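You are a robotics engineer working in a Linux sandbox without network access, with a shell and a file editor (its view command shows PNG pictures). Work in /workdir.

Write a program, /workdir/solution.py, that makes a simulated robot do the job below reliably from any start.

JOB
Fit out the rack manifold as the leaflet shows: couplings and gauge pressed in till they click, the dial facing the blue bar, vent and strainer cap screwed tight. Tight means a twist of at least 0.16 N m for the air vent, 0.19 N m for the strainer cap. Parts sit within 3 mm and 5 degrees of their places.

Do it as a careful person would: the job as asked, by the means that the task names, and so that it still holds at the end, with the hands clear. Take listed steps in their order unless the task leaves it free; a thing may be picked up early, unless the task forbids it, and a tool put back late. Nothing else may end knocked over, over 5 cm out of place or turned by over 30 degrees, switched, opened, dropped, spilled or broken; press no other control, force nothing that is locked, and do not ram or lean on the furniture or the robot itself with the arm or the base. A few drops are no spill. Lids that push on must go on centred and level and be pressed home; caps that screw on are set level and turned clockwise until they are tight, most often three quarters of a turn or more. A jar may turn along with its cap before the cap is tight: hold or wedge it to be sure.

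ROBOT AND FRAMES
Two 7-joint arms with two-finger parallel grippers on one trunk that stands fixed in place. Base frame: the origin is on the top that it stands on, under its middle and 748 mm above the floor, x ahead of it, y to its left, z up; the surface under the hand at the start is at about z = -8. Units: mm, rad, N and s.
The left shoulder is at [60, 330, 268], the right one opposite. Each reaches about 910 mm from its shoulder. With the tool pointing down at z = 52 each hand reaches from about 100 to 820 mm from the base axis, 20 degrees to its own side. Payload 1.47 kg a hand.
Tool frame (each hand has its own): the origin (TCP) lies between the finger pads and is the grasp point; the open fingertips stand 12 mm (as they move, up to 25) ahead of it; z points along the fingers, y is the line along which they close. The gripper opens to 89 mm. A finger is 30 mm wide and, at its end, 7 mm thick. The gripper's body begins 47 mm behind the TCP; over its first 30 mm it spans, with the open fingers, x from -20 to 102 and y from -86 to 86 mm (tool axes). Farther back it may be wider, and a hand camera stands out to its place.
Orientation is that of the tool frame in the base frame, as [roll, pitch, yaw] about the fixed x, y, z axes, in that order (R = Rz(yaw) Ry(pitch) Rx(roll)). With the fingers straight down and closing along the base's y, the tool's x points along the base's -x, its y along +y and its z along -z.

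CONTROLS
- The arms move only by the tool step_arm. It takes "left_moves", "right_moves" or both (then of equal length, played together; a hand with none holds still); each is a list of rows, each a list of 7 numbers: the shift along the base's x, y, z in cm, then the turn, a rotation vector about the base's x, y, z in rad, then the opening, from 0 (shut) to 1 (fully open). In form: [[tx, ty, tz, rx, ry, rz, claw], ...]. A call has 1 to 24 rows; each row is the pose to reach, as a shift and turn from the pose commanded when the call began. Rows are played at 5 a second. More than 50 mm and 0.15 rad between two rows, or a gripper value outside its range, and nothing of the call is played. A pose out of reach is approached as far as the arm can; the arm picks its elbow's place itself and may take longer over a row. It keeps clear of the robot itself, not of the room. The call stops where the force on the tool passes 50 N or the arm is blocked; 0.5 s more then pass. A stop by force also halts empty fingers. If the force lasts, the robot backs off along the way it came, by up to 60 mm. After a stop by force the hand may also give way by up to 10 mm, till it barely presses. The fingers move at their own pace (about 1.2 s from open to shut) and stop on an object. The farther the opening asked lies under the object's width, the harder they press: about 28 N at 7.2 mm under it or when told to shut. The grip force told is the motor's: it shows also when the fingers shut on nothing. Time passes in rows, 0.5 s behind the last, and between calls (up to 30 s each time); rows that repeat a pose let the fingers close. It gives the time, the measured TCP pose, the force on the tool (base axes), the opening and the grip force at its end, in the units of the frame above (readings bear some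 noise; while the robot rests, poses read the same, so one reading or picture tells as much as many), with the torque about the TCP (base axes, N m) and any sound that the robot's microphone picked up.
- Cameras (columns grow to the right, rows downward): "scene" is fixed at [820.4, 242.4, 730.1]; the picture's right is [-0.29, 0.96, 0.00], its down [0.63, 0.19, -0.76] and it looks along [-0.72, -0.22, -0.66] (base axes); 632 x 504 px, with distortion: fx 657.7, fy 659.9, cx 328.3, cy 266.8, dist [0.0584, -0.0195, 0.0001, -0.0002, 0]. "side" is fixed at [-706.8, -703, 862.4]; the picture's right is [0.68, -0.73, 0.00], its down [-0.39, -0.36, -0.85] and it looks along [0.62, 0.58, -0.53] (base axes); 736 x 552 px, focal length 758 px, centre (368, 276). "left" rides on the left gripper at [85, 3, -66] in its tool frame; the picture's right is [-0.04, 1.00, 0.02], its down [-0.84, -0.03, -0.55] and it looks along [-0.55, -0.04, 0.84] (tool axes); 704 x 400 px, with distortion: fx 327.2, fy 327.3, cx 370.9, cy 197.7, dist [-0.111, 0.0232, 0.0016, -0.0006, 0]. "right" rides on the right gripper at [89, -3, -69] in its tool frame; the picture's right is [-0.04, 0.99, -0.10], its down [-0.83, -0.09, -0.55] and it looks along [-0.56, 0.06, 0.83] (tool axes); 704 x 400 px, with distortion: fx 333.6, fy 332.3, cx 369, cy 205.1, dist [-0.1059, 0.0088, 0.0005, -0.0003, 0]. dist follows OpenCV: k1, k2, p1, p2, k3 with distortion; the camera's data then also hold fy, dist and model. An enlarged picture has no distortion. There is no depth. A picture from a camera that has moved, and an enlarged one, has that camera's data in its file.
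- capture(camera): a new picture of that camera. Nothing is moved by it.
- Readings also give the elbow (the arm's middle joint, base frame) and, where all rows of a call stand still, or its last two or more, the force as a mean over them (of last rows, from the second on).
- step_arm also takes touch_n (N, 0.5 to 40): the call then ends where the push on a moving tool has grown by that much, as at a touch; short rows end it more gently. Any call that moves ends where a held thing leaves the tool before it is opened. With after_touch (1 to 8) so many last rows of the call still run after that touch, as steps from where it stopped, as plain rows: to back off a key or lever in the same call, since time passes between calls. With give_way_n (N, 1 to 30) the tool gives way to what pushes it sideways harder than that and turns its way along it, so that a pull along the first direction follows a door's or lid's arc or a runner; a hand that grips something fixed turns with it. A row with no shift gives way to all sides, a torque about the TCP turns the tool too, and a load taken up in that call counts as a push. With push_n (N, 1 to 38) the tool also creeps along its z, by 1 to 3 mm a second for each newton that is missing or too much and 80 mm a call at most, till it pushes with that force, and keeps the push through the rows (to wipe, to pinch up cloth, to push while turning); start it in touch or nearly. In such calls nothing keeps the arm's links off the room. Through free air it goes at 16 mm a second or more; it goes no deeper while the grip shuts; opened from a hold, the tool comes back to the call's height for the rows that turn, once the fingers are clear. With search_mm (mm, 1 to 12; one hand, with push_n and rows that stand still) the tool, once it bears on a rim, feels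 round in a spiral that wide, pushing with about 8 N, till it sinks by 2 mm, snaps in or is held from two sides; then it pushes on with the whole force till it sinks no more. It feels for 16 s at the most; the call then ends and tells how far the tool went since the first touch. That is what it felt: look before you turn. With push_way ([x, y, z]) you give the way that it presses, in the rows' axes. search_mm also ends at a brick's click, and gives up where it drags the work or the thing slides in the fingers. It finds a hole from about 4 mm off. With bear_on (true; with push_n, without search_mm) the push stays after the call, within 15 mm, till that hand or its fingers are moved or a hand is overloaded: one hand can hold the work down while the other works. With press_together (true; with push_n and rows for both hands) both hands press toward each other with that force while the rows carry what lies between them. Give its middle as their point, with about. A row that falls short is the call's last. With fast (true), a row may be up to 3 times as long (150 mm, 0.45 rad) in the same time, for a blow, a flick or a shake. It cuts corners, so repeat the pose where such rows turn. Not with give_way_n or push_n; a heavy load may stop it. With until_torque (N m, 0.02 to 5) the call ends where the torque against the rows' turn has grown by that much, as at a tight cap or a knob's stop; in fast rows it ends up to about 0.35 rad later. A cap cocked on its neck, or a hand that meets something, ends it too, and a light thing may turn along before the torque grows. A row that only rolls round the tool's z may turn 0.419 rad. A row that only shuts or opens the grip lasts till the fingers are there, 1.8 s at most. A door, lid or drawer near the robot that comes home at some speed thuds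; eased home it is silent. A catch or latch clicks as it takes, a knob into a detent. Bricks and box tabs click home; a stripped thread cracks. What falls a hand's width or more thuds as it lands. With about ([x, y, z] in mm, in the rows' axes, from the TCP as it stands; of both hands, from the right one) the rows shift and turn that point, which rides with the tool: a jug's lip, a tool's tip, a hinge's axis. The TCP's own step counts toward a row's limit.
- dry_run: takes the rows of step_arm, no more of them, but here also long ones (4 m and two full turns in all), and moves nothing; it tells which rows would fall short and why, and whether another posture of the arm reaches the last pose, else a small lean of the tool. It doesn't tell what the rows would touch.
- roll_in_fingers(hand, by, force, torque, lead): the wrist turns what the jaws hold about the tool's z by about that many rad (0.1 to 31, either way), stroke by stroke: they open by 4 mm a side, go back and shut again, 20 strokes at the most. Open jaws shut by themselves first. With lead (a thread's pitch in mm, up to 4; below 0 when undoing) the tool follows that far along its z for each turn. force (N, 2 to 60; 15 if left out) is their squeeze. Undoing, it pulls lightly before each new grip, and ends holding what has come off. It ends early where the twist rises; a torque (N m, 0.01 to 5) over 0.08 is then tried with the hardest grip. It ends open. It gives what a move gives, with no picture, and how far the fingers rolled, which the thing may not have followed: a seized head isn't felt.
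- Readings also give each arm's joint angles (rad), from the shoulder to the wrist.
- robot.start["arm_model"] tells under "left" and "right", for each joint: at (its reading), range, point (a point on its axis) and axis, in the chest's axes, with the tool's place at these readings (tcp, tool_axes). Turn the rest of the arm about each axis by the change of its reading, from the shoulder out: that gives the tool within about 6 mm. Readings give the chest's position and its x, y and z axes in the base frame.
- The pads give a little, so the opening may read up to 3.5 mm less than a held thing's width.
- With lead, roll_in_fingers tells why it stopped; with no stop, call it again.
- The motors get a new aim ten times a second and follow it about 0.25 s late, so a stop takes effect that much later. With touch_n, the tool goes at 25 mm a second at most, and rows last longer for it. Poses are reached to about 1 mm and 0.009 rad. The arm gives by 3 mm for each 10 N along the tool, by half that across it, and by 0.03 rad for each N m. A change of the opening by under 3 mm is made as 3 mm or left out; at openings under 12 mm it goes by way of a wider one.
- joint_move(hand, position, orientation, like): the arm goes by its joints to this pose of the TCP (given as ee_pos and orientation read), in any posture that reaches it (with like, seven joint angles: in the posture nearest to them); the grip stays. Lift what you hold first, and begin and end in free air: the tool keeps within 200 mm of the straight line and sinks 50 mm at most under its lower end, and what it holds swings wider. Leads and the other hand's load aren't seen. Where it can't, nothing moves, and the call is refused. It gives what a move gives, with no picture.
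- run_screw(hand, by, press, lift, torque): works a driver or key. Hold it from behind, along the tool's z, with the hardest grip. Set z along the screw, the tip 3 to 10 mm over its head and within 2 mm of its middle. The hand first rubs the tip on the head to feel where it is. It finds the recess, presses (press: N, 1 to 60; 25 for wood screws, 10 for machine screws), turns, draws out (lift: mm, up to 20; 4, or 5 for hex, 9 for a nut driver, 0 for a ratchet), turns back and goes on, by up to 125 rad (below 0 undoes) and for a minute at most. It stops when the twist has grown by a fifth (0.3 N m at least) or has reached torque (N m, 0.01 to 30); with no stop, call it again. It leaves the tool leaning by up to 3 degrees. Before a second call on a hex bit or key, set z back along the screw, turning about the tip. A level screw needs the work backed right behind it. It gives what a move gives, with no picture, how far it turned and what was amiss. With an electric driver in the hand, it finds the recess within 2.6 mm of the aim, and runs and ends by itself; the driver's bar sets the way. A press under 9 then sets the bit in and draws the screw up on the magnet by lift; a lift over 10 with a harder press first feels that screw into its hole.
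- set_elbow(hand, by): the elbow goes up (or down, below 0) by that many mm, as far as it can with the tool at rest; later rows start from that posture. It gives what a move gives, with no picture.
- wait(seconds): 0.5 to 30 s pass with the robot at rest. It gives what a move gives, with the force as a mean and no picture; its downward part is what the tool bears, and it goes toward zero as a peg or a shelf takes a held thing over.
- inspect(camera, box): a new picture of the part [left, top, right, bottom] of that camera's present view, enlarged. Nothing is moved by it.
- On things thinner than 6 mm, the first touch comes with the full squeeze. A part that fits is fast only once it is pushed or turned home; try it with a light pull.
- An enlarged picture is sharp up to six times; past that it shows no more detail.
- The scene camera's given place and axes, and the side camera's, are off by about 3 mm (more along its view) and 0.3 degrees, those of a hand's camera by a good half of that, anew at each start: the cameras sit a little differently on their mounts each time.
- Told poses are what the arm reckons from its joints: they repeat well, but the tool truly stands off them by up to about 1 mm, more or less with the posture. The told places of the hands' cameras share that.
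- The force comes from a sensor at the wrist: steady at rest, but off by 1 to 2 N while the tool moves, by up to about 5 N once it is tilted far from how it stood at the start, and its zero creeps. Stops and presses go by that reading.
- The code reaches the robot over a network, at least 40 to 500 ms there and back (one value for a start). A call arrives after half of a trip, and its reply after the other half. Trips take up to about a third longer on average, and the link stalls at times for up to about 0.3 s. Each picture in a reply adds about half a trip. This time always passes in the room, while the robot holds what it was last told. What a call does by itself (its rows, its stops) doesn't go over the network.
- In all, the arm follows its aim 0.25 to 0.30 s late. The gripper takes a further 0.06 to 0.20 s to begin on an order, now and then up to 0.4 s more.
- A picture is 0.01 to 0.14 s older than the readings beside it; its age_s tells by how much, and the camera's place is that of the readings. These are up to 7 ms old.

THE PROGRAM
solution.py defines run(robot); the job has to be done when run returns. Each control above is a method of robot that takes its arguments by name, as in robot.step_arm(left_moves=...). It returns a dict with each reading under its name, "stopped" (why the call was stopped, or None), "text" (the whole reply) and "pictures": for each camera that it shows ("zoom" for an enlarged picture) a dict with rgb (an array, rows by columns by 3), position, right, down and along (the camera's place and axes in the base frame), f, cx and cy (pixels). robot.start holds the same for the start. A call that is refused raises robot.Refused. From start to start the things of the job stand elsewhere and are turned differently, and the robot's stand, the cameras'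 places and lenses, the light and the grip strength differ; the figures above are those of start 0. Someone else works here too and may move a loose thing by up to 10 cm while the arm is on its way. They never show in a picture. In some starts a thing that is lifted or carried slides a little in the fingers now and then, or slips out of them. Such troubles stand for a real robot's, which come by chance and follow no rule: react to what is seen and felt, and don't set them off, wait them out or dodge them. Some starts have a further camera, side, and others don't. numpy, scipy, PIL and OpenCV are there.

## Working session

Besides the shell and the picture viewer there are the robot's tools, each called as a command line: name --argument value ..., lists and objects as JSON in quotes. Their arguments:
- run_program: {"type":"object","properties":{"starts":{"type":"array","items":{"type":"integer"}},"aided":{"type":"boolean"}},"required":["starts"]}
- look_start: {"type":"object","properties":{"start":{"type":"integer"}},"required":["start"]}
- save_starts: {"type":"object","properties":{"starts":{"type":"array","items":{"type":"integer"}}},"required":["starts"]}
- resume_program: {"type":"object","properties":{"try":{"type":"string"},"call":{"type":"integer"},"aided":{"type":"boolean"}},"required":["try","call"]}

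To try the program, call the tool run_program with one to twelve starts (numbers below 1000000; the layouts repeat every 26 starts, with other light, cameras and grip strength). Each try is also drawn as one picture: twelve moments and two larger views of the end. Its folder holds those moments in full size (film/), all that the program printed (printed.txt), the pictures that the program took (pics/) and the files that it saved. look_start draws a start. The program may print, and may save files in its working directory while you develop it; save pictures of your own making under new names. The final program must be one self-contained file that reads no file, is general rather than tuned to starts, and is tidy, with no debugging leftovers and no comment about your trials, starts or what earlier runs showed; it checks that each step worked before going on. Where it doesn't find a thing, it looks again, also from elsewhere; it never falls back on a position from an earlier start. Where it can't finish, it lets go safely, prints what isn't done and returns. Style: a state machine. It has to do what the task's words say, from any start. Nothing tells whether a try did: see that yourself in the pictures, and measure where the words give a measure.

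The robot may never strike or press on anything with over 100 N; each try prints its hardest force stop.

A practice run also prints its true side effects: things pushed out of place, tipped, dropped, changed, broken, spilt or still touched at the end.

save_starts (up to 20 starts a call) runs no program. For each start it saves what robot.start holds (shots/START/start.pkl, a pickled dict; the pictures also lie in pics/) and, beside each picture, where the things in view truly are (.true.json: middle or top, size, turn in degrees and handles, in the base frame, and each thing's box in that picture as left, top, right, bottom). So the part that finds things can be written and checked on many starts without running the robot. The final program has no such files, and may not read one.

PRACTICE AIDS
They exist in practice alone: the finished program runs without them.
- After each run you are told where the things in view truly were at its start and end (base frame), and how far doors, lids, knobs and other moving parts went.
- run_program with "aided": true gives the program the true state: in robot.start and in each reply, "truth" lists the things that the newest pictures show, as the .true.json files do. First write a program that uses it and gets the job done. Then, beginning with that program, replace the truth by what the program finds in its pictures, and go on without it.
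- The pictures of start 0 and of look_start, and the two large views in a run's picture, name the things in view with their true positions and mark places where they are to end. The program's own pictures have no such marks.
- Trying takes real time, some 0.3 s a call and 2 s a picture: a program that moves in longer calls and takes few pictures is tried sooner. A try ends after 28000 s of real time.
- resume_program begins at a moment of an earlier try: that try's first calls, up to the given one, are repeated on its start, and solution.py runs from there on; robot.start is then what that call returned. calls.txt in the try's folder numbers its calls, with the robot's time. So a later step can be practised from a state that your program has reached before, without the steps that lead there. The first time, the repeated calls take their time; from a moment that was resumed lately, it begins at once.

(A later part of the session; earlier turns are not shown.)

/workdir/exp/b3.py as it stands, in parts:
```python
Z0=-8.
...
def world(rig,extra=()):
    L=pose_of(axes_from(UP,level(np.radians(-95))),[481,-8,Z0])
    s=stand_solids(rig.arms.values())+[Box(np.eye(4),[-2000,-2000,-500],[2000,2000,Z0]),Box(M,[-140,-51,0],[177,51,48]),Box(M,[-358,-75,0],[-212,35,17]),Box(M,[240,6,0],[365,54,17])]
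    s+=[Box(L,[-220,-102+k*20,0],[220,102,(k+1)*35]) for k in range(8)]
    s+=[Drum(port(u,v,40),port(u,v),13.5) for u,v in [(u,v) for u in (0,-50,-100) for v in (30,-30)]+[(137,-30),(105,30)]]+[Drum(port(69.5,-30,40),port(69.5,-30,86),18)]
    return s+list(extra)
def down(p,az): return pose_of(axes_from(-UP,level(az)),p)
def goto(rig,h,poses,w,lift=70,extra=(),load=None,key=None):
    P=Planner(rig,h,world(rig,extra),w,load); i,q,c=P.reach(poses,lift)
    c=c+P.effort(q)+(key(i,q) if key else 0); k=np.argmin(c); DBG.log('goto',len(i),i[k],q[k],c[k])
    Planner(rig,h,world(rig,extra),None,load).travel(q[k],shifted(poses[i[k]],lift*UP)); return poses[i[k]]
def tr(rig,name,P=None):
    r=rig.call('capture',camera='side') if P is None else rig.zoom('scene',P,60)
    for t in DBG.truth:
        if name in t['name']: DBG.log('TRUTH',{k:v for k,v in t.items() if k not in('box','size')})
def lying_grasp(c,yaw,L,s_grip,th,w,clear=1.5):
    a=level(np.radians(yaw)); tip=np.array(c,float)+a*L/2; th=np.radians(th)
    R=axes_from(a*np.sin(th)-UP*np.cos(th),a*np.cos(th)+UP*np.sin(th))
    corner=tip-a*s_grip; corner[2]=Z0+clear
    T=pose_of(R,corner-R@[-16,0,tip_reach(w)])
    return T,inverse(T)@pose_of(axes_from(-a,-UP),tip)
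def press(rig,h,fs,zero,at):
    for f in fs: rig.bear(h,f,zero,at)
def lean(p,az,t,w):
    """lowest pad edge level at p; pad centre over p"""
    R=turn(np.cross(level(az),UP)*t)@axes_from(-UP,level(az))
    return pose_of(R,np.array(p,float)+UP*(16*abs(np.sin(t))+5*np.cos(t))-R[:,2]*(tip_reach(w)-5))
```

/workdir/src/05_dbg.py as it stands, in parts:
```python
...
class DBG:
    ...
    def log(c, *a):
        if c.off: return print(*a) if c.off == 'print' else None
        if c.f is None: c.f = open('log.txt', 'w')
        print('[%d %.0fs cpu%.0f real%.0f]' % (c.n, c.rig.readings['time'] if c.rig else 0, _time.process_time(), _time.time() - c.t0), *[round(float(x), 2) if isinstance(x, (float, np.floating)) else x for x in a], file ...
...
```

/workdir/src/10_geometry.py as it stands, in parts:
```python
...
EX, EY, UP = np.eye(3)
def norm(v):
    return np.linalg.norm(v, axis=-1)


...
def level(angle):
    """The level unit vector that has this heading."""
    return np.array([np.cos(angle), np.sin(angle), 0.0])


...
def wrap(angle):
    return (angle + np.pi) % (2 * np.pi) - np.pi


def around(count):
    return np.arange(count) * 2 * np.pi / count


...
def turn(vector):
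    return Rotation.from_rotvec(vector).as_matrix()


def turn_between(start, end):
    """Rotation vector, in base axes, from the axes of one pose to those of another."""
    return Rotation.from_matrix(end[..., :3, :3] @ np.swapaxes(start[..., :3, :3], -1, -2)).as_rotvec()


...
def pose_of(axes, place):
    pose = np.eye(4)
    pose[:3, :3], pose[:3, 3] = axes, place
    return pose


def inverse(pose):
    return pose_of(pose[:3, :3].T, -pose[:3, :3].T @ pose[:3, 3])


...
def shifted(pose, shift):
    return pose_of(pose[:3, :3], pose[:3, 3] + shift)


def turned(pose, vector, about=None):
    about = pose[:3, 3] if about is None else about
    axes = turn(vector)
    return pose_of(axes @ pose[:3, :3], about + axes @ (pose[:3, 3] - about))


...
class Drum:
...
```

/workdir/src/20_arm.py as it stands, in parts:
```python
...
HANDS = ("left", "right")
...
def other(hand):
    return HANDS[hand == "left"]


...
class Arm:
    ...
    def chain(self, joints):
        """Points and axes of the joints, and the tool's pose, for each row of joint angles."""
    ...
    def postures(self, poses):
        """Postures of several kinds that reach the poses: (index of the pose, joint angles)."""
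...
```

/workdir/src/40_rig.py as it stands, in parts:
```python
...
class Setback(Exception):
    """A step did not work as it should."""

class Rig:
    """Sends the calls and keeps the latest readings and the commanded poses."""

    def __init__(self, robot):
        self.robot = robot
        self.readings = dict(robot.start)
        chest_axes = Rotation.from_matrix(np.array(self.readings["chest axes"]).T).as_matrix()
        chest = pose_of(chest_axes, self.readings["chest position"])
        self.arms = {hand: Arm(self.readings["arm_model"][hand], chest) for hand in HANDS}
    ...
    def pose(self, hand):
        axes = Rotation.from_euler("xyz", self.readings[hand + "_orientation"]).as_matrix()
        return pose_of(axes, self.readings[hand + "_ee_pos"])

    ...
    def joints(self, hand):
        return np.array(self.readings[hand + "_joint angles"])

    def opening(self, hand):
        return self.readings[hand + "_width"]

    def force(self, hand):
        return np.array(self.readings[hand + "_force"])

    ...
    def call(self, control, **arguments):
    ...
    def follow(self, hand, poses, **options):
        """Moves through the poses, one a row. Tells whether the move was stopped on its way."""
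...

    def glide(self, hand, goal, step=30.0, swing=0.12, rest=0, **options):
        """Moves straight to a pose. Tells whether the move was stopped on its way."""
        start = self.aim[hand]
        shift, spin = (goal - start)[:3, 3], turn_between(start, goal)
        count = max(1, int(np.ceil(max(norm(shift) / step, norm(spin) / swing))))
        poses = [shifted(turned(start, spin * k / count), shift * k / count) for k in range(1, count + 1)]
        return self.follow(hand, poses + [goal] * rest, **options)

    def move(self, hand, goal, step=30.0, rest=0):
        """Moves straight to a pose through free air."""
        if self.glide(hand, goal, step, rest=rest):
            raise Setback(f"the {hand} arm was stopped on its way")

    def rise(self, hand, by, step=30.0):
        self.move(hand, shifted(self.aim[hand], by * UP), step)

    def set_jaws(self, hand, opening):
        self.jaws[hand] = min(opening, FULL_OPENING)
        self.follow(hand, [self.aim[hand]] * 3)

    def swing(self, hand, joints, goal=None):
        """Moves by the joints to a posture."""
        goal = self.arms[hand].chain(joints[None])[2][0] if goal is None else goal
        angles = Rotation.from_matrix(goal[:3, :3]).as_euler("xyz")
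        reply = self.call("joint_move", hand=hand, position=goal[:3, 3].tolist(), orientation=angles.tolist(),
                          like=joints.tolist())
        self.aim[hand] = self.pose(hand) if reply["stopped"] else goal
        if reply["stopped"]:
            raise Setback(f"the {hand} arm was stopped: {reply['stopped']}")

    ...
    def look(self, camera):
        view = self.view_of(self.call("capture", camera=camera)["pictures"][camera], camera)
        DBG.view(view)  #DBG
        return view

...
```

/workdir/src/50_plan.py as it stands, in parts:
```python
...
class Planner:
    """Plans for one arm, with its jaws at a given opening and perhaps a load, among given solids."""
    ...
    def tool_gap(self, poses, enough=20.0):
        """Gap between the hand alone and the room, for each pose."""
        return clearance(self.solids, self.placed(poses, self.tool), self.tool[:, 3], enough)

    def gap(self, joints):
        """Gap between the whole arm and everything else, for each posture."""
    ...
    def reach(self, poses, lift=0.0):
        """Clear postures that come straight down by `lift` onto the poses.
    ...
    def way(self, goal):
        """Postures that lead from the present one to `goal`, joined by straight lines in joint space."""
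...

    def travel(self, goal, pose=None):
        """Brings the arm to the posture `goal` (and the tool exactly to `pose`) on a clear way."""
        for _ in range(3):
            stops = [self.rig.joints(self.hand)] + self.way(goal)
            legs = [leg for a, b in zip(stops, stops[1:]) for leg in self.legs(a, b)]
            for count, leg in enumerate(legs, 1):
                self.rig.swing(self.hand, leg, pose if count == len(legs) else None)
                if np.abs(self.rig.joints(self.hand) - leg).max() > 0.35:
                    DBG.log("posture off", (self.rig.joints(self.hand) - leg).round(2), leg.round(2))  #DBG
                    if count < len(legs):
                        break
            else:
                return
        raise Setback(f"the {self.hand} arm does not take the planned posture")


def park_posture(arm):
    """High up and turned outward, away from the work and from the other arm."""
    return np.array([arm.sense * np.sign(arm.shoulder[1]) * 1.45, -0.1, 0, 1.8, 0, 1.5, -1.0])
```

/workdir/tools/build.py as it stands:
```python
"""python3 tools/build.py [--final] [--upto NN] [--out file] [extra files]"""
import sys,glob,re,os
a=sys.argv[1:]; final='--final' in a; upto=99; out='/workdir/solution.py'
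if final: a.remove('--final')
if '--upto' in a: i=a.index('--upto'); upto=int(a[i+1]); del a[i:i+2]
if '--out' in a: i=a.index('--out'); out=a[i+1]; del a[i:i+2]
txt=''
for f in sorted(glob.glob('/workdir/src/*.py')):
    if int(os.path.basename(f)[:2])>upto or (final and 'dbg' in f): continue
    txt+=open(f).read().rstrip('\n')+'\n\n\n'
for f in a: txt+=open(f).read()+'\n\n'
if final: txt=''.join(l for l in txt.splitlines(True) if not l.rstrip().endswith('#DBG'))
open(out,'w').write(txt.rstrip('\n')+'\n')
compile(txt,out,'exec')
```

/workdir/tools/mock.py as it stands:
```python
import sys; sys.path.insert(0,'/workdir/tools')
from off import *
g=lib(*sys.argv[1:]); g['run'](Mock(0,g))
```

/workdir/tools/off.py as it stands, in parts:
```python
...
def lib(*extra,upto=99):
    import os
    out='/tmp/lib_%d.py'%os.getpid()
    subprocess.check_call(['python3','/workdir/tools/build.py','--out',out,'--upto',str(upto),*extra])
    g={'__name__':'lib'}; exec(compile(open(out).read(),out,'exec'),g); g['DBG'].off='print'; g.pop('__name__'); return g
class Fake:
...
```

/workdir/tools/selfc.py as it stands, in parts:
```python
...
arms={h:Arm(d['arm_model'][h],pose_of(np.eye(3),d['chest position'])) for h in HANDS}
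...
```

View /workdir/view/m1.png

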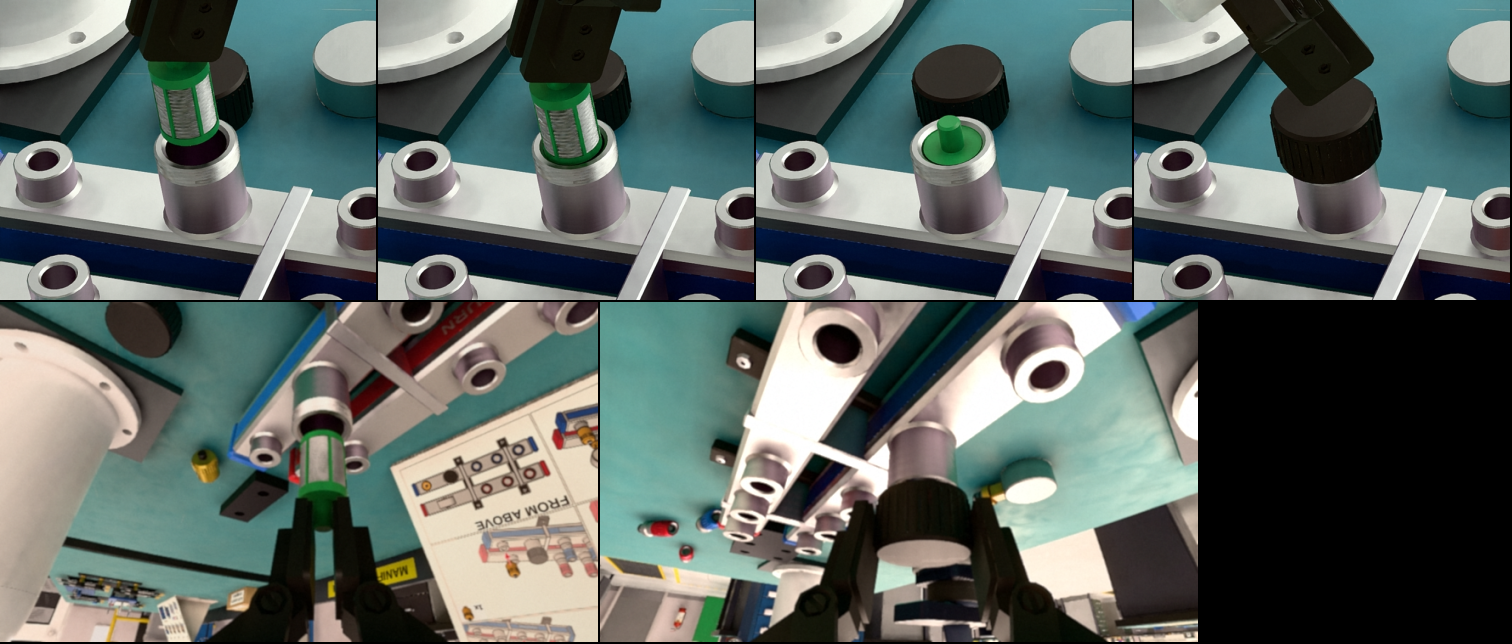

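resume_program --try "014_start0" --call 41 --aided true

```text
start 0: the program ran to its end; ended at 83 s after 27 calls; force stops 0; side effects: mf cap is still touched; picture: runs/015_start0/film.png
truly, at the start (base frame, mm): mesh strainer middle [165.0, -204.0, 16.0], turned 114.0 degrees; blue port coupling middle [120.0, 71.0, 3.0], turned 153.0 degrees; blue port coupling middle [263.0, 164.0, 3.0], turned 79.0 degrees; blue port coupling middle [106.0, -14.0, 3.0], turned 46.0 degrees; red port coupling middle [318.0, 253.0, 3.0], turned 46.0 degrees; red port coupling middle [269.0, 379.0, 3.0], turned 96.0 degrees; red port coupling middle [39.0, 236.0, 3.0], turned 109.0 degrees; strainer cap middle [97.0, -213.0, 4.0], turned -113.0 degrees; air vent middle [200.0, -343.0, 5.0], turned -55.0 degrees; push-in gauge middle [62.0, -134.0, 2.0], turned -7.0 degrees; manifold leaflet middle [481.0, -8.0, 128.0], turned -95.0 degrees; thread tape roll middle [577.0, 299.0, -1.0], turned -106.0 degrees
truly, at the end (base frame, mm): mesh strainer middle [199.0, -157.0, 64.0], turned 113.0 degrees; blue port coupling middle [120.0, 71.0, 3.0], turned 153.0 degrees; blue port coupling middle [263.0, 164.0, 3.0], turned 79.0 degrees; blue port coupling middle [106.0, -14.0, 3.0], turned 46.0 degrees; red port coupling middle [318.0, 253.0, 3.0], turned 46.0 degrees; red port coupling middle [269.0, 379.0, 3.0], turned 96.0 degrees; red port coupling middle [39.0, 236.0, 3.0], turned 109.0 degrees; strainer cap middle [200.0, -157.0, 84.0], turned 117.0 degrees; air vent middle [200.0, -343.0, 5.0], turned -55.0 degrees; push-in gauge middle [62.0, -134.0, 2.0], turned -7.0 degrees; manifold leaflet middle [481.0, -8.0, 128.0], turned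 -95.0 degrees
```

```bash
cd /workdir && cat > tools/log.sh <<'EOF'
d=$(ls -d /workdir/runs/${1:-}* | tail -1); cat $d/log.txt | sed 's/ cpu[0-9]* real[0-9]*//; s/ q \[[^]]* \([-0-9.]\+\) *\]/ q7 \1/; s/stopped in row/row/; s/(.* hand): the//' | cut -c1-${2:-230}
EOF
sh tools/log.sh
```

```text
[1 55s]   . step_ l  [205.6, -162.5, 154.4] F [0.6, 0.2, 1.2] T [-0.1, 0.05, 0.04] w 55.5 0.1 q7 0.28  
[1 55s] goto 157 5 [ 1.64  0.23 -0.37  2.02  0.11  0.9   2.52] 0.34
[2 58s]   . joint l  [199.5, -157.7, 143.8] F [0.1, -0.2, 0.5] T [0.03, 0.02, 0.0] w 55.5 0.1 q7 2.53  
[3 60s]   . step_ l  [199.5, -157.0, 103.5] F [-0.5, -0.1, 0.6] T [0.0, -0.06, 0.01] w 55.5 0.1 q7 2.51  
[4 62s]   . step_ l  [200.2, -157.4, 103.8] F [2.0, -1.2, 0.6] T [0.02, -0.06, 0.04] w 41.5 28.2 q7 2.51  
[5 62s] TRUTH {'name': 'strainer cap', 'centre': [200.0, -157.0, 85.0], 'yaw': 67.0, 'tilt': 0, 'foot_top_z': [73.0, 97.0]}
[6 65s]   . step_ l {'until_torque': 0.3, 'push_n': 4} [200.1, -157.4, 103.6] F [1.1, 1.8, 5.0] T [0.05, -0.04, 0.05] w 41.5 28.4 q7 1.94  
[7 65s] TRUTH {'name': 'strainer cap', 'centre': [200.0, -157.0, 85.0], 'yaw': 33.0, 'tilt': 0, 'foot_top_z': [73.0, 97.0]}
[8 67s]   . step_ l {'until_torque': 0.3, 'push_n': 4} [200.0, -157.3, 103.5] F [2.3, 1.1, 3.3] T [0.01, -0.05, 0.05] w 41.5 27.9 q7 1.37  
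[9 67s] TRUTH {'name': 'strainer cap', 'centre': [200.0, -157.0, 85.0], 'yaw': -2.0, 'tilt': 0, 'foot_top_z': [73.0, 97.0]}
[10 69s]   . step_ l {'until_torque': 0.3, 'push_n': 4} [200.1, -157.3, 103.4] F [3.0, 1.3, 3.6] T [0.11, -0.14, 0.05] w 41.5 27.7 q7 0.79  
[11 69s] TRUTH {'name': 'strainer cap', 'centre': [200.0, -157.0, 85.0], 'yaw': -37.0, 'tilt': 0, 'foot_top_z': [73.0, 97.0]}
[12 71s]   . step_ l {'until_torque': 0.3, 'push_n': 4} [200.0, -157.1, 103.5] F [1.7, 0.8, 3.2] T [0.05, -0.06, 0.05] w 41.5 27.7 q7 0.22  
[13 71s] TRUTH {'name': 'strainer cap', 'centre': [200.0, -157.0, 85.0], 'yaw': -71.0, 'tilt': 0, 'foot_top_z': [73.0, 97.0]}
[14 73s]   . step_ l {'until_torque': 0.3, 'push_n': 4} [200.1, -157.0, 103.4] F [2.7, 1.2, 3.8] T [0.02, 0.1, 0.04] w 41.5 28.2 q7 -0.35  
[15 73s] TRUTH {'name': 'strainer cap', 'centre': [200.0, -157.0, 85.0], 'yaw': -105.0, 'tilt': 0, 'foot_top_z': [73.0, 97.0]}
[16 76s]   . step_ l {'until_torque': 0.3, 'push_n': 4} [200.2, -157.0, 103.3] F [2.1, 2.3, 5.1] T [0.03, 0.03, 0.05] w 41.5 28.0 q7 -0.93  
[17 76s] TRUTH {'name': 'strainer cap', 'centre': [200.0, -157.0, 85.0], 'yaw': -140.0, 'tilt': 0, 'foot_top_z': [72.0, 97.0]}
[18 78s]   . step_ l {'until_torque': 0.3, 'push_n': 4} [200.2, -157.1, 103.2] F [2.3, 1.3, 2.9] T [0.01, -0.04, 0.04] w 41.5 27.9 q7 -1.5  
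[19 78s] TRUTH {'name': 'strainer cap', 'centre': [200.0, -157.0, 84.0], 'yaw': -174.0, 'tilt': 0, 'foot_top_z': [72.0, 96.0]}
[20 80s]   . step_ l {'until_torque': 0.3, 'push_n': 4} [200.2, -157.1, 103.0] F [2.6, 1.2, 3.5] T [0.04, -0.03, 0.04] w 41.5 27.9 q7 -2.07  
[21 80s] TRUTH {'name': 'strainer cap', 'centre': [200.0, -157.0, 84.0], 'yaw': 152.0, 'tilt': 0, 'foot_top_z': [72.0, 96.0]}
[22 82s]   . step_ l {'until_torque': 0.3, 'push_n': 4} [200.1, -157.1, 102.7] F [2.8, 1.3, 3.0] T [0.07, -0.05, 0.06] w 41.5 27.6 q7 -2.63  
[23 82s] TRUTH {'name': 'strainer cap', 'centre': [200.0, -157.0, 84.0], 'yaw': 117.0, 'tilt': 0, 'foot_top_z': [72.0, 96.0]}
[24 82s] TRUTH {'name': 'strainer cap', 'centre': [200.0, -157.0, 84.0], 'yaw': 117.0, 'tilt': 0, 'foot_top_z': [72.0, 96.0]}
```

```bash
cd /workdir && cat > exp/e8.py <<'EOF'
def run(robot):
    rig=Rig(robot); h='left'
    W=np.array([199.8,-157.2,78.6])
    rig.set_jaws(h,56)
    G=goto(rig,h,[down([*W[:2],73+7+23.6],a) for a in around(24)],56,40,key=lambda i,q:np.abs(q[:,6]-1))
    rig.move(h,G,10,rest=2); rig.set_jaws(h,30)
    for k in range(2):
        r=rig.call('roll_in_fingers',hand=h,by=20,force=20,torque=.3,lead=2); rig.aim[h]=rig.pose(h); rig.jaws[h]=rig.opening(h); tr(rig,'cap',W)
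    rig.set_jaws(h,0)
    for k in range(14):
        rig.glide(h,turned(rig.aim[h],-UP*.04),swing=.02,rest=2)
    tr(rig,'cap',W)
    rig.set_jaws(h,56); rig.rise(h,100)
EOF
python3 tools/build.py exp/b3.py exp/e8.py
```

```text
(no output)
```

resume_program --try "014_start0" --call 41 --aided true

```text
start 0: the program ran to its end; ended at 174 s after 29 calls; force stops 0; side effects: none; picture: runs/016_start0/film.png
truly, at the start (base frame, mm): mesh strainer middle [165.0, -204.0, 16.0], turned 114.0 degrees; blue port coupling middle [120.0, 71.0, 3.0], turned 153.0 degrees; blue port coupling middle [263.0, 164.0, 3.0], turned 79.0 degrees; blue port coupling middle [106.0, -14.0, 3.0], turned 46.0 degrees; red port coupling middle [318.0, 253.0, 3.0], turned 46.0 degrees; red port coupling middle [269.0, 379.0, 3.0], turned 96.0 degrees; red port coupling middle [39.0, 236.0, 3.0], turned 109.0 degrees; strainer cap middle [97.0, -213.0, 4.0], turned -113.0 degrees; air vent middle [200.0, -343.0, 5.0], turned -55.0 degrees; push-in gauge middle [62.0, -134.0, 2.0], turned -7.0 degrees; manifold leaflet middle [481.0, -8.0, 128.0], turned -95.0 degrees; thread tape roll middle [577.0, 299.0, -1.0], turned -106.0 degrees
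truly, at the end (base frame, mm): blue port coupling middle [120.0, 71.0, 3.0], turned 153.0 degrees; blue port coupling middle [263.0, 164.0, 3.0], turned 79.0 degrees; blue port coupling middle [106.0, -14.0, 3.0], turned 46.0 degrees; red port coupling middle [318.0, 253.0, 3.0], turned 46.0 degrees; red port coupling middle [269.0, 379.0, 3.0], turned 96.0 degrees; red port coupling middle [39.0, 236.0, 3.0], turned 109.0 degrees; strainer cap middle [200.0, -157.0, 82.0], turned 168.0 degrees; air vent middle [200.0, -343.0, 5.0], turned -55.0 degrees; push-in gauge middle [62.0, -134.0, 2.0], turned -7.0 degrees; manifold leaflet middle [481.0, -8.0, 128.0], turned -95.0 degrees
```

```bash
cd /workdir && sh tools/log.sh "" 600
```

```text
[1 55s]   . step_ l  [205.6, -162.5, 154.4] F [0.5, 0.2, 1.1] T [-0.08, 0.03, 0.04] w 55.5 0.0 q7 0.28  
[1 55s] goto 157 23 [ 1.49  0.22 -0.21  2.02  0.06  0.9   0.99] 0.13
[2 57s]   . joint l  [199.6, -156.5, 143.2] F [-0.3, -0.3, 0.3] T [0.05, -0.03, 0.0] w 55.5 0.1 q7 1.  
[3 59s]   . step_ l  [199.9, -157.2, 103.6] F [-0.2, -0.2, 0.6] T [0.02, -0.01, 0.01] w 55.5 0.1 q7 0.98  
[4 61s]   . step_ l  [199.9, -157.1, 103.8] F [-0.2, 0.6, 1.0] T [0.04, -0.06, 0.04] w 41.5 27.9 q7 0.99  
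[5 133s]   . roll_ l {'by': 20, 'force': 20, 'torque': 0.3, 'lead': 2} [200.0, -156.7, 100.7] F [-0.4, -0.3, 0.4] T [0.03, -0.06, 0.01] w 62.0 0.1 q7 0.68 the twist at the wrist rose to the torque asked for {'fingers rolled': 16.877, 'strokes': 8}
[6 133s] TRUTH {'name': 'strainer cap', 'centre': [200.0, -157.0, 82.0], 'yaw': 175.0, 'tilt': 0, 'foot_top_z': [70.0, 94.0]}
[7 146s]   . roll_ l {'by': 20, 'force': 20, 'torque': 0.3, 'lead': 2} [200.3, -156.9, 100.7] F [-0.1, -0.4, 0.3] T [0.06, 0.0, 0.01] w 62.0 0.0 q7 0.61 the twist at the wrist rose to the torque asked for {'fingers rolled': 0.017, 'strokes': 2}
[8 146s] TRUTH {'name': 'strainer cap', 'centre': [200.0, -157.0, 82.0], 'yaw': 171.0, 'tilt': 0, 'foot_top_z': [70.0, 94.0]}
[9 148s]   . step_ l  [200.3, -156.9, 100.8] F [-0.3, -0.2, 0.5] T [0.04, -0.03, -0.02] w 41.9 26.8 q7 0.61  
[10 150s]   . step_ l  [200.3, -156.9, 100.8] F [-0.8, -0.2, 0.7] T [0.03, -0.07, 0.36] w 41.9 26.5 q7 0.58  
[11 152s]   . step_ l  [200.5, -157.1, 100.8] F [-0.1, -1.1, 0.4] T [0.0, -0.05, 0.4] w 41.9 27.0 q7 0.55  
[12 153s]   . step_ l  [200.6, -157.4, 100.6] F [0.4, -3.7, 0.6] T [0.06, -0.08, 0.33] w 41.5 26.1 q7 0.51  
[13 155s]   . step_ l  [200.1, -156.9, 100.3] F [-0.8, 0.5, 1.0] T [0.02, -0.07, 0.18] w 41.5 25.9 q7 0.47  
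[14 156s]   . step_ l  [200.4, -157.2, 100.4] F [0.3, -1.4, 0.6] T [0.02, -0.01, 0.2] w 41.2 24.5 q7 0.44  
[15 158s]   . step_ l  [200.4, -157.2, 100.4] F [-0.3, -0.7, 0.9] T [0.02, 0.0, 0.63] w 40.9 24.1 q7 0.41  
[16 159s]   . step_ l  [200.3, -157.5, 100.7] F [-0.7, -1.3, 0.5] T [0.01, -0.05, 0.85] w 40.9 24.1 q7 0.38  
[17 161s]   . step_ l  [200.3, -157.0, 100.6] F [-0.9, 0.6, 1.1] T [0.02, -0.02, 0.65] w 41.2 25.6 q7 0.33  
[18 162s]   . step_ l  [200.4, -157.4, 100.7] F [-0.1, -2.1, 0.4] T [-0.02, -0.04, 0.67] w 41.5 26.2 q7 0.3  
[19 164s]   . step_ l  [200.2, -156.9, 100.7] F [-0.5, -0.3, 0.7] T [0.0, -0.01, 0.65] w 41.9 26.8 q7 0.26  
[20 166s]   . step_ l  [200.5, -157.5, 100.6] F [0.1, -3.5, 0.3] T [0.02, -0.07, 0.55] w 41.9 27.1 q7 0.21  
[21 167s]   . step_ l  [200.3, -157.0, 100.6] F [-0.2, -0.7, 0.6] T [0.03, 0.0, 0.54] w 41.9 27.0 q7 0.18  
[22 168s]   . step_ l  [200.4, -157.4, 100.6] F [0.2, -3.4, 0.3] T [0.0, -0.05, 0.48] w 41.9 27.3 q7 0.14  
[23 170s]   . step_ l  [200.2, -156.9, 100.6] F [-0.6, 0.2, 0.9] T [0.02, -0.06, 0.44] w 41.9 26.8 q7 0.1  
[24 170s] TRUTH {'name': 'strainer cap', 'centre': [200.0, -157.0, 82.0], 'yaw': 168.0, 'tilt': 0, 'foot_top_z': [70.0, 94.0]}
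[25 172s]   . step_ l  [200.2, -156.9, 100.6] F [-0.2, 0.0, 0.2] T [-0.01, -0.03, 0.01] w 56.1 0.0 q7 0.09  
[26 174s]   . step_ l  [199.5, -156.8, 200.4] F [-0.1, -0.3, 0.4] T [0.05, -0.01, 0.0] w 56.1 0.0 q7 0.02  
```

```bash
cd /workdir && cat >> exp/b3.py <<'EOF'
def park(rig,h,extra=()): Planner(rig,h,world(rig,extra)).travel(park_posture(rig.arms[h]))
def relay(rig,h,c,yaw,w,to,toyaw,extra=(),wo=16):
    rig.set_jaws(h,w+wo)
    G=goto(rig,h,[lean([c[0],c[1],Z0+2],np.radians(yaw)+a,t,w) for a in around(2) for t in(-.8,-.6,-.4,0,.4,.6,.8)],w+wo,120,extra)
    rig.move(h,G,10); rig.set_jaws(h,w-12); rig.rise(h,150)
    D=turned(shifted(G,[to[0]-c[0],to[1]-c[1],0]),UP*np.radians(toyaw-yaw),np.array([*to,0.]))
    goto(rig,h,[D],w,120,extra); rig.move(h,D,10); rig.set_jaws(h,w+wo); rig.rise(h,100)
EOF
cat > exp/e9.py <<'EOF'
def run(robot):
    rig=Rig(robot); h='left'; X=[Drum([200,-157,60],[200,-157,95],22)]
    if rig.joints('right')[0]>0: park(rig,'right')
    relay(rig,h,[200,-343],-55,27,[280,-420],-80,X); tr(rig,'vent')
    a=level(np.radians(83)); hd=np.array([62,-134,2])-a*(55.5-39)
    relay(rig,h,hd,83,45,[330,-330],-70,X,14); tr(rig,'gauge')
    P=np.array([206.4,-224.8,54.8])
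    G,hold=lying_grasp([280,-420,5.3],-80,51,33,55,27)
    rig.set_jaws(h,45); goto(rig,h,[G],45,70,X); rig.move(h,G,10); rig.set_jaws(h,12); rig.look(h); rig.rise(h,150); tr(rig,'vent')
    D=goto(rig,h,[pose_of(turn(UP*a),P+UP*3)@inverse(hold) for a in around(24)],27,50,X)
    rig.move(h,D,10,rest=2); rig.look(h); tr(rig,'vent',P)
    rig.glide(h,shifted(D,[0,0,-14]),step=1,touch_n=3); rig.look(h); tr(rig,'vent',P)
    rig.set_jaws(h,36); tr(rig,'vent',P); rig.rise(h,60); tr(rig,'vent',P)
EOF
python3 tools/mock.py exp/b3.py exp/e9.py | grep -v '^  \.'; python3 tools/build.py exp/b3.py exp/e9.py
```

```text
Traceback (most recent call last):
  File "/workdir/tools/mock.py", line 3, in <module>
    g=lib(*sys.argv[1:]); g['run'](Mock(0,g))
                          ~~~~~~~~^^^^^^^^^^^
  File "/tmp/lib_2793.py", line 760, in run
    relay(rig,h,[200,-343],-55,27,[280,-420],-80,X); tr(rig,'vent')
    ~~~~~^^^^^^^^^^^^^^^^^^^^^^^^^^^^^^^^^^^^^^^^^^
  File "/tmp/lib_2793.py", line 751, in relay
    G=goto(rig,h,[lean([c[0],c[1],Z0+2],np.radians(yaw)+a,t,w) for a in around(2) for t in(-.8,-.6,-.4,0,.4,.6,.8)],w+wo,120,extra)
  File "/tmp/lib_2793.py", line 730, in goto
    c=c+P.effort(q)+(key(i,q) if key else 0); k=np.argmin(c); DBG.log('goto',len(i),i[k],q[k],c[k])
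                                                ~~~~~~~~~^^^
ValueError: attempt to get argmin of an empty sequence
```

```bash
cd /workdir && cat > /tmp/t.py <<'EOF'
import sys; sys.path.insert(0,'/workdir/tools')
from off import *
globals().update(lib('exp/b3.py'))
rig=Rig(Fake(0))
for h in HANDS:
 for f in (1.7,1.3,1,.6):
  rig.readings[other(h)+'_joint angles']=park_posture(rig.arms[other(h)])*[f,1,1,1,1,1,1]
  P=Planner(rig,h,world(rig),43)
  poses=np.array([lean([200,-343,Z0+2],np.radians(-55)+a,t,27) for a in around(2) for t in(-1,-.8,-.6,-.4,0,.4,.6,.8,1)])
  i,q=P.arm.postures(poses); g=P.gap(q)
  print(h,f,np.array([g[i==k].max() if (i==k).any() else -99 for k in range(len(poses))]).round())
print(P.tool_gap(poses).round())
EOF
python3 /tmp/t.py; cat tools/selfc.py | head -40
```

```text
left 1.7 [-99. -99. -99. -99. -34. -30. -26. -23. -26. -31. -23. -22. -30. -34. -99. -99. -99. -99.]
left 1.3 [-99. -99. -99. -99. -63. -43. -26. -23. -26. -31. -23. -22. -43. -63. -99. -99. -99. -99.]
left 1 [-99. -99. -99. -99. -63. -72. -28. -23. -26. -31. -23. -27. -71. -64. -99. -99. -99. -99.]
left 0.6 [-99. -99. -99. -99. -40. -96. -61. -23. -26. -31. -23. -61. -96. -40. -99. -99. -99. -99.]
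right 1.7 [-33. -16.   3. -99. -99. -99. -99. -99. -99. -99. -99. -99. -99. -99. -99.   4.   4.   1.]
right 1.3 [-33. -16.   3. -99. -99. -99. -99. -99. -99. -99. -99. -99. -99. -99. -99.   4.   4.   1.]
right 1 [-33. -16.   3. -99. -99. -99. -99. -99. -99. -99. -99. -99. -99. -99. -99.   4.   4.   1.]
right 0.6 [-33. -16.   3. -99. -99. -99. -99. -99. -99. -99. -99. -99. -99. -99. -99.   4.   4.   1.]
[-33. -16.   3.   4.   3.  -2.  -2.  -1. -13. -33.  -7.   2.   4.   3.   4.   4.   4.   1.]
import sys,glob,pickle,re,collections
for f in('00_head','10_geometry','20_arm'): exec(open(f'src/{f}.py').read())
np.set_printoptions(suppress=True,linewidth=200,precision=0)
d=pickle.load(open('shots/0/start.pkl','rb')); rec=pickle.load(open('runs/011_start0/rec.pkl','rb'))
arms={h:Arm(d['arm_model'][h],pose_of(np.eye(3),d['chest position'])) for h in HANDS}
res=collections.defaultdict(list); why=collections.Counter()
for n,(h,D,dd,w,q,qo,txt) in enumerate(rec):
    m=re.search(r'\(row (\d+): ([^;]*); short by ([\d.]+)',txt); why[m and m[2]]+=1
    if not m: continue
    A=arms[h]; c=d['pictures'][h]; mount=inverse(A.tool)@pose_of(np.stack([c['right'],c['down'],c['along']],1),c['position'])
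    r=int(m[1]); out=[]
    for f in (r/24-float(m[3])/norm(dd),r/24):
        T=shifted(D,dd*f); qq=A.solve(T[None],q[None],30)[0]; P,Dr,_=A.chain(qq); C,rr=A.link_balls(P,Dr); C=C[0]
        pb=palm_balls(mount); fb=finger_balls(w)
        groups={'fing':(carry(T,fb[:,:3]),fb[:,3]),'palm':(carry(T,pb[:-2,:3]),pb[:-2,3]),'cam':(carry(T,pb[-2:,:3]),pb[-2:,3]),'wrist':(C[9:],rr[9:])}
        S=stand_solids(); obs={'drum':S[:2],'plate':S[2:3],'pole':S[3:4],'pads':S[4:],'col':arms['left'].column+arms['right'].column}
        g={(a,o):clearance(obs[o],groups[a][0][None],groups[a][1],200.)[0] for a in groups for o in obs if o!='pads'}
        for a in groups:
            cc,r2=groups[a] if a!='wrist' else (C[13:],rr[13:]); g[a,'sh']=(norm(cc[:,None]-C[:6])-r2[:,None]-rr[:6]).min()
        k=min(g,key=g.get); out.append(round(g[k]))
    res[(m[2][-22:],k,n//22)].append(tuple(out))
print(why)
for k in sorted(res): v=np.array(res[k]); print(k,len(v),'ok',np.percentile(v[:,0],[0,50,100]),'fail',np.percentile(v[:,1],[0,50,100]))
```

```bash
cd /workdir && cat > exp/e9.py <<'EOF'
def run(robot):
    rig=Rig(robot); h='left'; X=[Drum([200,-157,60],[200,-157,95],22)]
    if rig.joints('right')[0]>0: park(rig,'right')
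    a=level(np.radians(83)); hd=np.array([62,-134,2])-a*(55.5-39)
    relay(rig,h,hd,83,45,[345,-300],-80,X,14); tr(rig,'gauge')
    park(rig,h,X); h='right'
    relay(rig,h,[200,-343],-55,27,[330,-520],-40,X); tr(rig,'vent')
    P=np.array([206.4,-224.8,54.8])
    G,hold=lying_grasp([330,-520,5.3],-40,51,33,55,27)
    rig.set_jaws(h,45); goto(rig,h,[G],45,70,X); rig.move(h,G,10); rig.set_jaws(h,12); rig.look(h); rig.rise(h,150); tr(rig,'vent')
    D=goto(rig,h,[pose_of(turn(UP*a),P+UP*3)@inverse(hold) for a in around(24)],27,50,X)
    rig.move(h,D,10,rest=2); rig.look(h); tr(rig,'vent',P)
    rig.glide(h,shifted(D,[0,0,-14]),step=1,touch_n=3); rig.look(h); tr(rig,'vent',P)
    rig.set_jaws(h,36); tr(rig,'vent',P); rig.rise(h,60); tr(rig,'vent',P)
EOF
python3 tools/mock.py exp/b3.py exp/e9.py 2>&1| grep -v '^  \.' | tail -20; python3 tools/build.py exp/b3.py exp/e9.py
```

```text
goto 2 11 [ 0.49 -0.1   1.1   2.52  0.44  0.3  -0.47] 1.8851894706361518
Traceback (most recent call last):
  File "/workdir/tools/mock.py", line 3, in <module>
    g=lib(*sys.argv[1:]); g['run'](Mock(0,g))
                          ~~~~~~~~^^^^^^^^^^^
  File "/tmp/lib_2835.py", line 761, in run
    relay(rig,h,hd,83,45,[345,-300],-80,X,14); tr(rig,'gauge')
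    ~~~~~^^^^^^^^^^^^^^^^^^^^^^^^^^^^^^^^^^^^
  File "/tmp/lib_2835.py", line 754, in relay
    goto(rig,h,[D],w,120,extra); rig.move(h,D,10); rig.set_jaws(h,w+wo); rig.rise(h,100)
    ~~~~^^^^^^^^^^^^^^^^^^^^^^^
  File "/tmp/lib_2835.py", line 730, in goto
    c=c+P.effort(q)+(key(i,q) if key else 0); k=np.argmin(c); DBG.log('goto',len(i),i[k],q[k],c[k])
                                                ~~~~~~~~~^^^
ValueError: attempt to get argmin of an empty sequence
```

```bash
cd /workdir && cat >> exp/b3.py <<'EOF'
def relay(rig,h,c,yaw,w,tos,extra=(),wo=16):
    rig.set_jaws(h,w+wo)
    G=goto(rig,h,[lean([c[0],c[1],Z0+2],np.radians(yaw)+a,t,w) for a in around(2) for t in(-.8,-.6,-.4,0,.4,.6,.8)],w+wo,120,extra)
    rig.move(h,G,10); rig.set_jaws(h,w-12); rig.rise(h,150)
    Ds=[turned(shifted(G,[x-c[0],y-c[1],0]),UP*np.radians(a-yaw),np.array([x,y,0.])) for x,y,a in tos]
    D=goto(rig,h,Ds,w+wo,120,extra); rig.move(h,D,10); rig.set_jaws(h,w+wo); rig.rise(h,100)
    return [t for t,E in zip(tos,Ds) if E is D][0]
def spots(rig,h,xy,L,s,w,X):
    T=[(x,y,a) for x,y in xy for a in range(0,360,20)]
    i,q,c=Planner(rig,h,world(rig,X),w+20,other_parked=True).reach([lying_grasp([x,y,5],a,L,s,55,w)[0] for x,y,a in T],70)
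    return [T[k] for k in set(i[c<1.9])]
EOF
cat > exp/e9.py <<'EOF'
def run(robot):
    rig=Rig(robot); h='left'; X=[Drum([200,-157,60],[200,-157,95],22)]
    if rig.joints('right')[0]>0: park(rig,'right')
    a=level(np.radians(83)); hd=np.array([62,-134,2])-a*(55.5-39)
    x,y,a=relay(rig,h,hd,83,45,spots(rig,h,[(420,330),(400,450),(330,0),(330,-100)],111,55.5,45,X),X,14); tr(rig,'gauge')
    P=np.array([263.5,-187.2,54.8])
    G,hold=lying_grasp([x,y,2.5],a,111,60,55,45)
    rig.set_jaws(h,62); goto(rig,h,[G],62,70,X); rig.move(h,G,10); rig.set_jaws(h,30); rig.look(h); rig.rise(h,150); tr(rig,'gauge')
    Ds=[pose_of(turn(UP*a),P+UP*3)@inverse(hold) for a in around(24)]
    D=goto(rig,h,Ds,45,50,X,key=lambda i,q:np.abs(wrap(around(24)[i]-np.radians(185))))
    rig.move(h,D,10,rest=2); rig.look(h); tr(rig,'gauge',P); zero=rig.force(h)
    rig.glide(h,shifted(D,[0,0,-14]),step=1,touch_n=3); press(rig,h,(4,4,4),zero,P); rig.look(h); tr(rig,'gauge',P)
    rig.set_jaws(h,56); tr(rig,'gauge',P); rig.rise(h,70); tr(rig,'gauge',P); X.append(Drum(P,P+UP*75,24))
    park(rig,h,X); h='right'
    x,y,a=relay(rig,h,[200,-343],-55,27,spots(rig,h,[(330,-560),(450,-450),(500,-400),(300,-650)],51,33,27,X),X); tr(rig,'vent')
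    P=np.array([206.4,-224.8,54.8])
    G,hold=lying_grasp([x,y,5.3],a,51,33,55,27)
    rig.set_jaws(h,45); goto(rig,h,[G],45,70,X); rig.move(h,G,10); rig.set_jaws(h,12); rig.look(h); rig.rise(h,150); tr(rig,'vent')
    D=goto(rig,h,[pose_of(turn(UP*a),P+UP*3)@inverse(hold) for a in around(24)],27,50,X)
    rig.move(h,D,10,rest=2); rig.look(h); tr(rig,'vent',P); zero=rig.force(h)
    rig.glide(h,shifted(D,[0,0,-14]),step=1,touch_n=3); press(rig,h,(4,4,4),zero,P); rig.look(h); tr(rig,'vent',P)
    rig.set_jaws(h,36); tr(rig,'vent',P); rig.rise(h,60); tr(rig,'vent',P)
EOF
python3 tools/mock.py exp/b3.py exp/e9.py 2>&1| grep -v '^  \.' | tail -20; python3 tools/build.py exp/b3.py exp/e9.py
```

```text
goto 2 11 [ 0.49 -0.1   1.1   2.52  0.44  0.3  -0.47] 1.8851894706361518
goto 115 1 [-0.05 -0.12 -0.07  2.44 -0.44  1.03  2.25] 0.6838576551307063
goto 9 0 [-1.8   0.28  0.95  2.49  0.81  1.03 -2.5 ] 1.3722931303239112
goto 104 14 [0.7  0.38 0.28 1.79 0.57 1.11 1.19] 0.886099606227033
goto 12 1 [-0.63 -0.58  0.09  2.82  0.27  1.46  0.29] 2.233343133132436
goto 245 30 [-0.35  0.14 -0.3   2.17 -0.49  1.22 -0.75] 0.8605876044303011
goto 8 0 [-2.37  0.35  0.98  2.44  0.87  0.92 -2.44] 1.5104093539157366
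goto 26 20 [ 1.13 -0.67  0.14  2.88 -0.37  1.36 -0.71] 1.5241371496374114
```

resume_program --try "014_start0" --call 41 --aided true

```text
start 0: the program crashed; ended at 68 s after 11 calls; force stops 0; side effects: mf gauge is still touched; picture: runs/017_start0/film.png
truly, at the start (base frame, mm): mesh strainer middle [165.0, -204.0, 16.0], turned 114.0 degrees; blue port coupling middle [120.0, 71.0, 3.0], turned 153.0 degrees; blue port coupling middle [263.0, 164.0, 3.0], turned 79.0 degrees; blue port coupling middle [106.0, -14.0, 3.0], turned 46.0 degrees; red port coupling middle [318.0, 253.0, 3.0], turned 46.0 degrees; red port coupling middle [269.0, 379.0, 3.0], turned 96.0 degrees; red port coupling middle [39.0, 236.0, 3.0], turned 109.0 degrees; strainer cap middle [97.0, -213.0, 4.0], turned -113.0 degrees; air vent middle [200.0, -343.0, 5.0], turned -55.0 degrees; push-in gauge middle [62.0, -134.0, 2.0], turned -7.0 degrees; manifold leaflet middle [481.0, -8.0, 128.0], turned -95.0 degrees; thread tape roll middle [577.0, 299.0, -1.0], turned -106.0 degrees
truly, at the end (base frame, mm): blue port coupling middle [120.0, 71.0, 3.0], turned 153.0 degrees; blue port coupling middle [263.0, 164.0, 3.0], turned 79.0 degrees; blue port coupling middle [106.0, -14.0, 3.0], turned 46.0 degrees; red port coupling middle [318.0, 253.0, 3.0], turned 46.0 degrees; red port coupling middle [269.0, 379.0, 3.0], turned 96.0 degrees; red port coupling middle [39.0, 236.0, 3.0], turned 109.0 degrees; strainer cap middle [200.0, -157.0, 85.0], turned 67.0 degrees; air vent middle [200.0, -343.0, 5.0], turned -55.0 degrees; push-in gauge middle [62.0, -133.0, 153.0], turned -7.0 degrees; manifold leaflet middle [481.0, -8.0, 128.0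], turned -95.0 degrees
Traceback (most recent call last):
  File "solution.py", line 772, in run
    x,y,a=relay(rig,h,hd,83,45,spots(rig,h,[(420,330),(400,450),(330,0),(330,-100)],111,55.5,45,X),X,14); tr(rig,'gauge')
          ~~~~~^^^^^^^^^^^^^^^^^^^^^^^^^^^^^^^^^^^^^^^^^^^^^^^^^^^^^^^^^^^^^^^^^^^^^^^^^^^^^^^^^^^^^^^^^
  File "solution.py", line 760, in relay
    D=goto(rig,h,Ds,w+wo,120,extra); rig.move(h,D,10); rig.set_jaws(h,w+wo); rig.rise(h,100)
  File "solution.py", line 731, in goto
    Planner(rig,h,world(rig,extra),None,load).travel(q[k],shifted(poses[i[k]],lift*UP)); return poses[i[k]]
    ~~~~~~~~~~~~~~~~~~~~~~~~~~~~~~~~~~~~~~~~~~~~~~~~^^^^^^^^^^^^^^^^^^^^^^^^^^^^^^^^^^^
  File "solution.py", line 703, in travel
    self.rig.swing(self.hand, leg, pose if count == len(legs) else None)
    ~~~~~~~~~~~~~~^^^^^^^^^^^^^^^^^^^^^^^^^^^^^^^^^^^^^^^^^^^^^^^^^^^^^^
  File "solution.py", line 482, in swing
    reply = self.call("joint_move", hand=hand, position=goal[:3, 3].tolist(), orientation=angles.tolist(),
  File "solution.py", line 435, in call
    raise Setback(f"{control} was refused: {refusal}") from None
<run_path>.Setback: joint_move was refused: it found no way there; nothing moved
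```

```bash
cd /workdir && sh tools/log.sh "" 200 | grep -v "joint.*q7 [-0-9.]* *$"; ls $(ls -d runs/* | tail -1)/pics | grep png | tr '\n' ' '
```

```text
[1 55s]   . step_ l  [205.5, -162.5, 154.3] F [0.6, 0.3, 1.0] T [-0.09, 0.05, 0.04] w 58.9 0.0 q7 0.28  
[1 55s] goto 2 11 [ 0.49 -0.1   1.1   2.52  0.44  0.3  -0.47] 1.9
[5 64s]   . step_ l  [60.6, -143.7, 21.4] F [-0.7, -0.7, -0.8] T [0.05, -0.08, 0.05] w 58.9 0.1 q7 0.43  
[6 66s]   . step_ l  [60.6, -143.7, 21.7] F [-0.5, -0.7, -0.8] T [0.02, -0.07, 0.04] w 45.0 27.5 q7 0.43  
[7 67s]   . step_ l  [60.7, -142.7, 171.3] F [-0.6, -0.5, -1.8] T [0.03, -0.05, 0.04] w 45.0 27.6 q7 0.12  
[7 67s] goto 115 1 [-0.05 -0.12 -0.07  2.44 -0.44  1.03  2.25] 0.72
051_zoom.png 052_left.png 053_right.png 054_scene.png 
```

```bash
cd /workdir && cut -c1-250 runs/017_start0/log.txt | sed 's/ F \[.*\] w/ w/'; tail -3 runs/017_start0/calls.txt | cut -c1-600
```

```text
[1 55s cpu1 real3]   . step_ l  [205.5, -162.5, 154.3] w 58.9 0.0 q [ 1.46  0.53 -0.32  1.53  0.3   1.49  0.28]  
[1 55s cpu1 real3] goto 2 11 [ 0.49 -0.1   1.1   2.52  0.44  0.3  -0.47] 1.9
[2 57s cpu1 real4]   . joint l  [106.9, -84.9, 438.3] w 58.9 0.1 q [ 1.25 -0.25  0.02  1.75  0.31  1.55  0.28]  
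[3 59s cpu1 real6]   . joint l  [60.7, -143.3, 261.5] w 58.9 0.1 q [ 0.58 -0.44  0.89  2.33  0.61  0.77 -0.58]  
[4 60s cpu1 real7]   . joint l  [60.9, -143.7, 142.0] w 58.9 0.0 q [ 0.44 -0.12  1.16  2.52  0.47  0.3  -0.5 ]  
[5 64s cpu1 real9]   . step_ l  [60.6, -143.7, 21.4] w 58.9 0.1 q [ 1.3   0.35  0.12  2.5  -0.72 -0.11  0.43]  
[6 66s cpu1 real10]   . step_ l  [60.6, -143.7, 21.7] w 45.0 27.5 q [ 1.29  0.35  0.12  2.5  -0.72 -0.11  0.43]  
[7 67s cpu1 real12]   . step_ l  [60.7, -142.7, 171.3] w 45.0 27.6 q [-0.55  0.24  2.08  2.5  -0.37  0.39  0.12]  
[7 67s cpu1 real12] goto 115 1 [-0.05 -0.12 -0.07  2.44 -0.44  1.03  2.25] 0.72
49 63.7 s step_arm
50 65.5 s step_arm
51 67.4 s step_arm
```

```bash
cd /workdir && python3 - <<'EOF'
import re
p='src/40_rig.py'; s=open(p).read()
s=s.replace('''class Rig:''','''class Refusal(Setback):
    """The robot did not take a call."""


class Rig:''',1).replace('raise Setback(f"{control} was refused','raise Refusal(f"{control} was refused')
open(p,'w').write(s)
p='src/50_plan.py'; s=open(p).read()
a=s.index('    def travel('); b=s.index('def park_posture')
s=s[:a]+'''    def steer(self, goal, pose):
        """Leads the tool row by row along the line to a posture, leaving the elbow to the robot."""
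        start = self.rig.joints(self.hand)
        share = np.linspace(0, 1, int(np.abs(goal - start).sum() / 0.1) + 2)[1:, None]
        poses = list(self.arm.chain(start + share * (goal - start))[2])
        if self.rig.follow(self.hand, rows_through(self.rig.aim[self.hand], poses[:-1] + [pose])):
            raise Setback(f"the {self.hand} arm was stopped on its way")

    def travel(self, goal, pose=None):
        """Brings the arm to the posture `goal` (and the tool exactly to `pose`) on a clear way."""
        for _ in range(5):
            stops = [self.rig.joints(self.hand)] + self.way(goal)
            legs = [leg for a, b in zip(stops, stops[1:]) for leg in self.legs(a, b)]
            ends = list(self.arm.chain(np.array(legs))[2])
            ends[-1] = ends[-1] if pose is None else pose
            for leg, end in zip(legs, ends):
                try:
                    self.rig.swing(self.hand, leg, end)
                except Refusal:
                    DBG.log("refused", leg.round(2))  #DBG
                    self.steer(leg, end)
                if leg is legs[-1]:
                    return
                if np.abs(self.rig.joints(self.hand) - leg).max() > 0.35:
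                    DBG.log("posture off", (self.rig.joints(self.hand) - leg).round(2), leg.round(2))  #DBG
                    break
        raise Setback(f"the {self.hand} arm does not take the planned posture")


'''+s[b:]
open(p,'w').write(s)
p='src/40_rig.py'; s=open(p).read()
a=s.index('    def glide('); b=s.index('    def move(')
s=s[:a]+'''    def glide(self, hand, goal, step=30.0, swing=0.12, rest=0, **options):
        """Moves straight to a pose. Tells whether the move was stopped on its way."""
        return self.follow(hand, rows_through(self.aim[hand], [goal], step, swing) + [goal] * rest, **options)

'''+s[b:]
s=s.replace('''    def swing(self, hand, joints, goal=None):
        """Moves by the joints to a posture."""
        goal = self.arms[hand].chain(joints[None])[2][0] if goal is None else goal
''','''    def swing(self, hand, joints, goal):
        """Moves by the joints to a pose, in the posture nearest to the given one."""
''')
s=s.replace('''class Rig:''','''def rows_through(start, goals, step=30.0, swing=0.12):
    """Poses, at most `step` mm and `swing` rad apart, that lead straight from goal to goal."""
    poses = []
    for goal in goals:
        shift, spin = (goal - start)[:3, 3], turn_between(start, goal)
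        count = max(1, int(np.ceil(max(norm(shift) / step, norm(spin) / swing))))
        poses += [shifted(turned(start, spin * k / count), shift * k / count) for k in range(1, count + 1)]
        start = goal
    return poses


class Rig:''',1)
open(p,'w').write(s)
EOF
python3 tools/mock.py exp/b3.py exp/e9.py 2>&1| grep -v '^  \.' | tail -2; python3 tools/build.py exp/b3.py exp/e9.py
```

```text
goto 8 0 [-2.37  0.35  0.98  2.44  0.87  0.92 -2.44] 1.5104093539157366
goto 26 20 [ 1.13 -0.67  0.14  2.88 -0.37  1.36 -0.71] 1.5241371496374114
```

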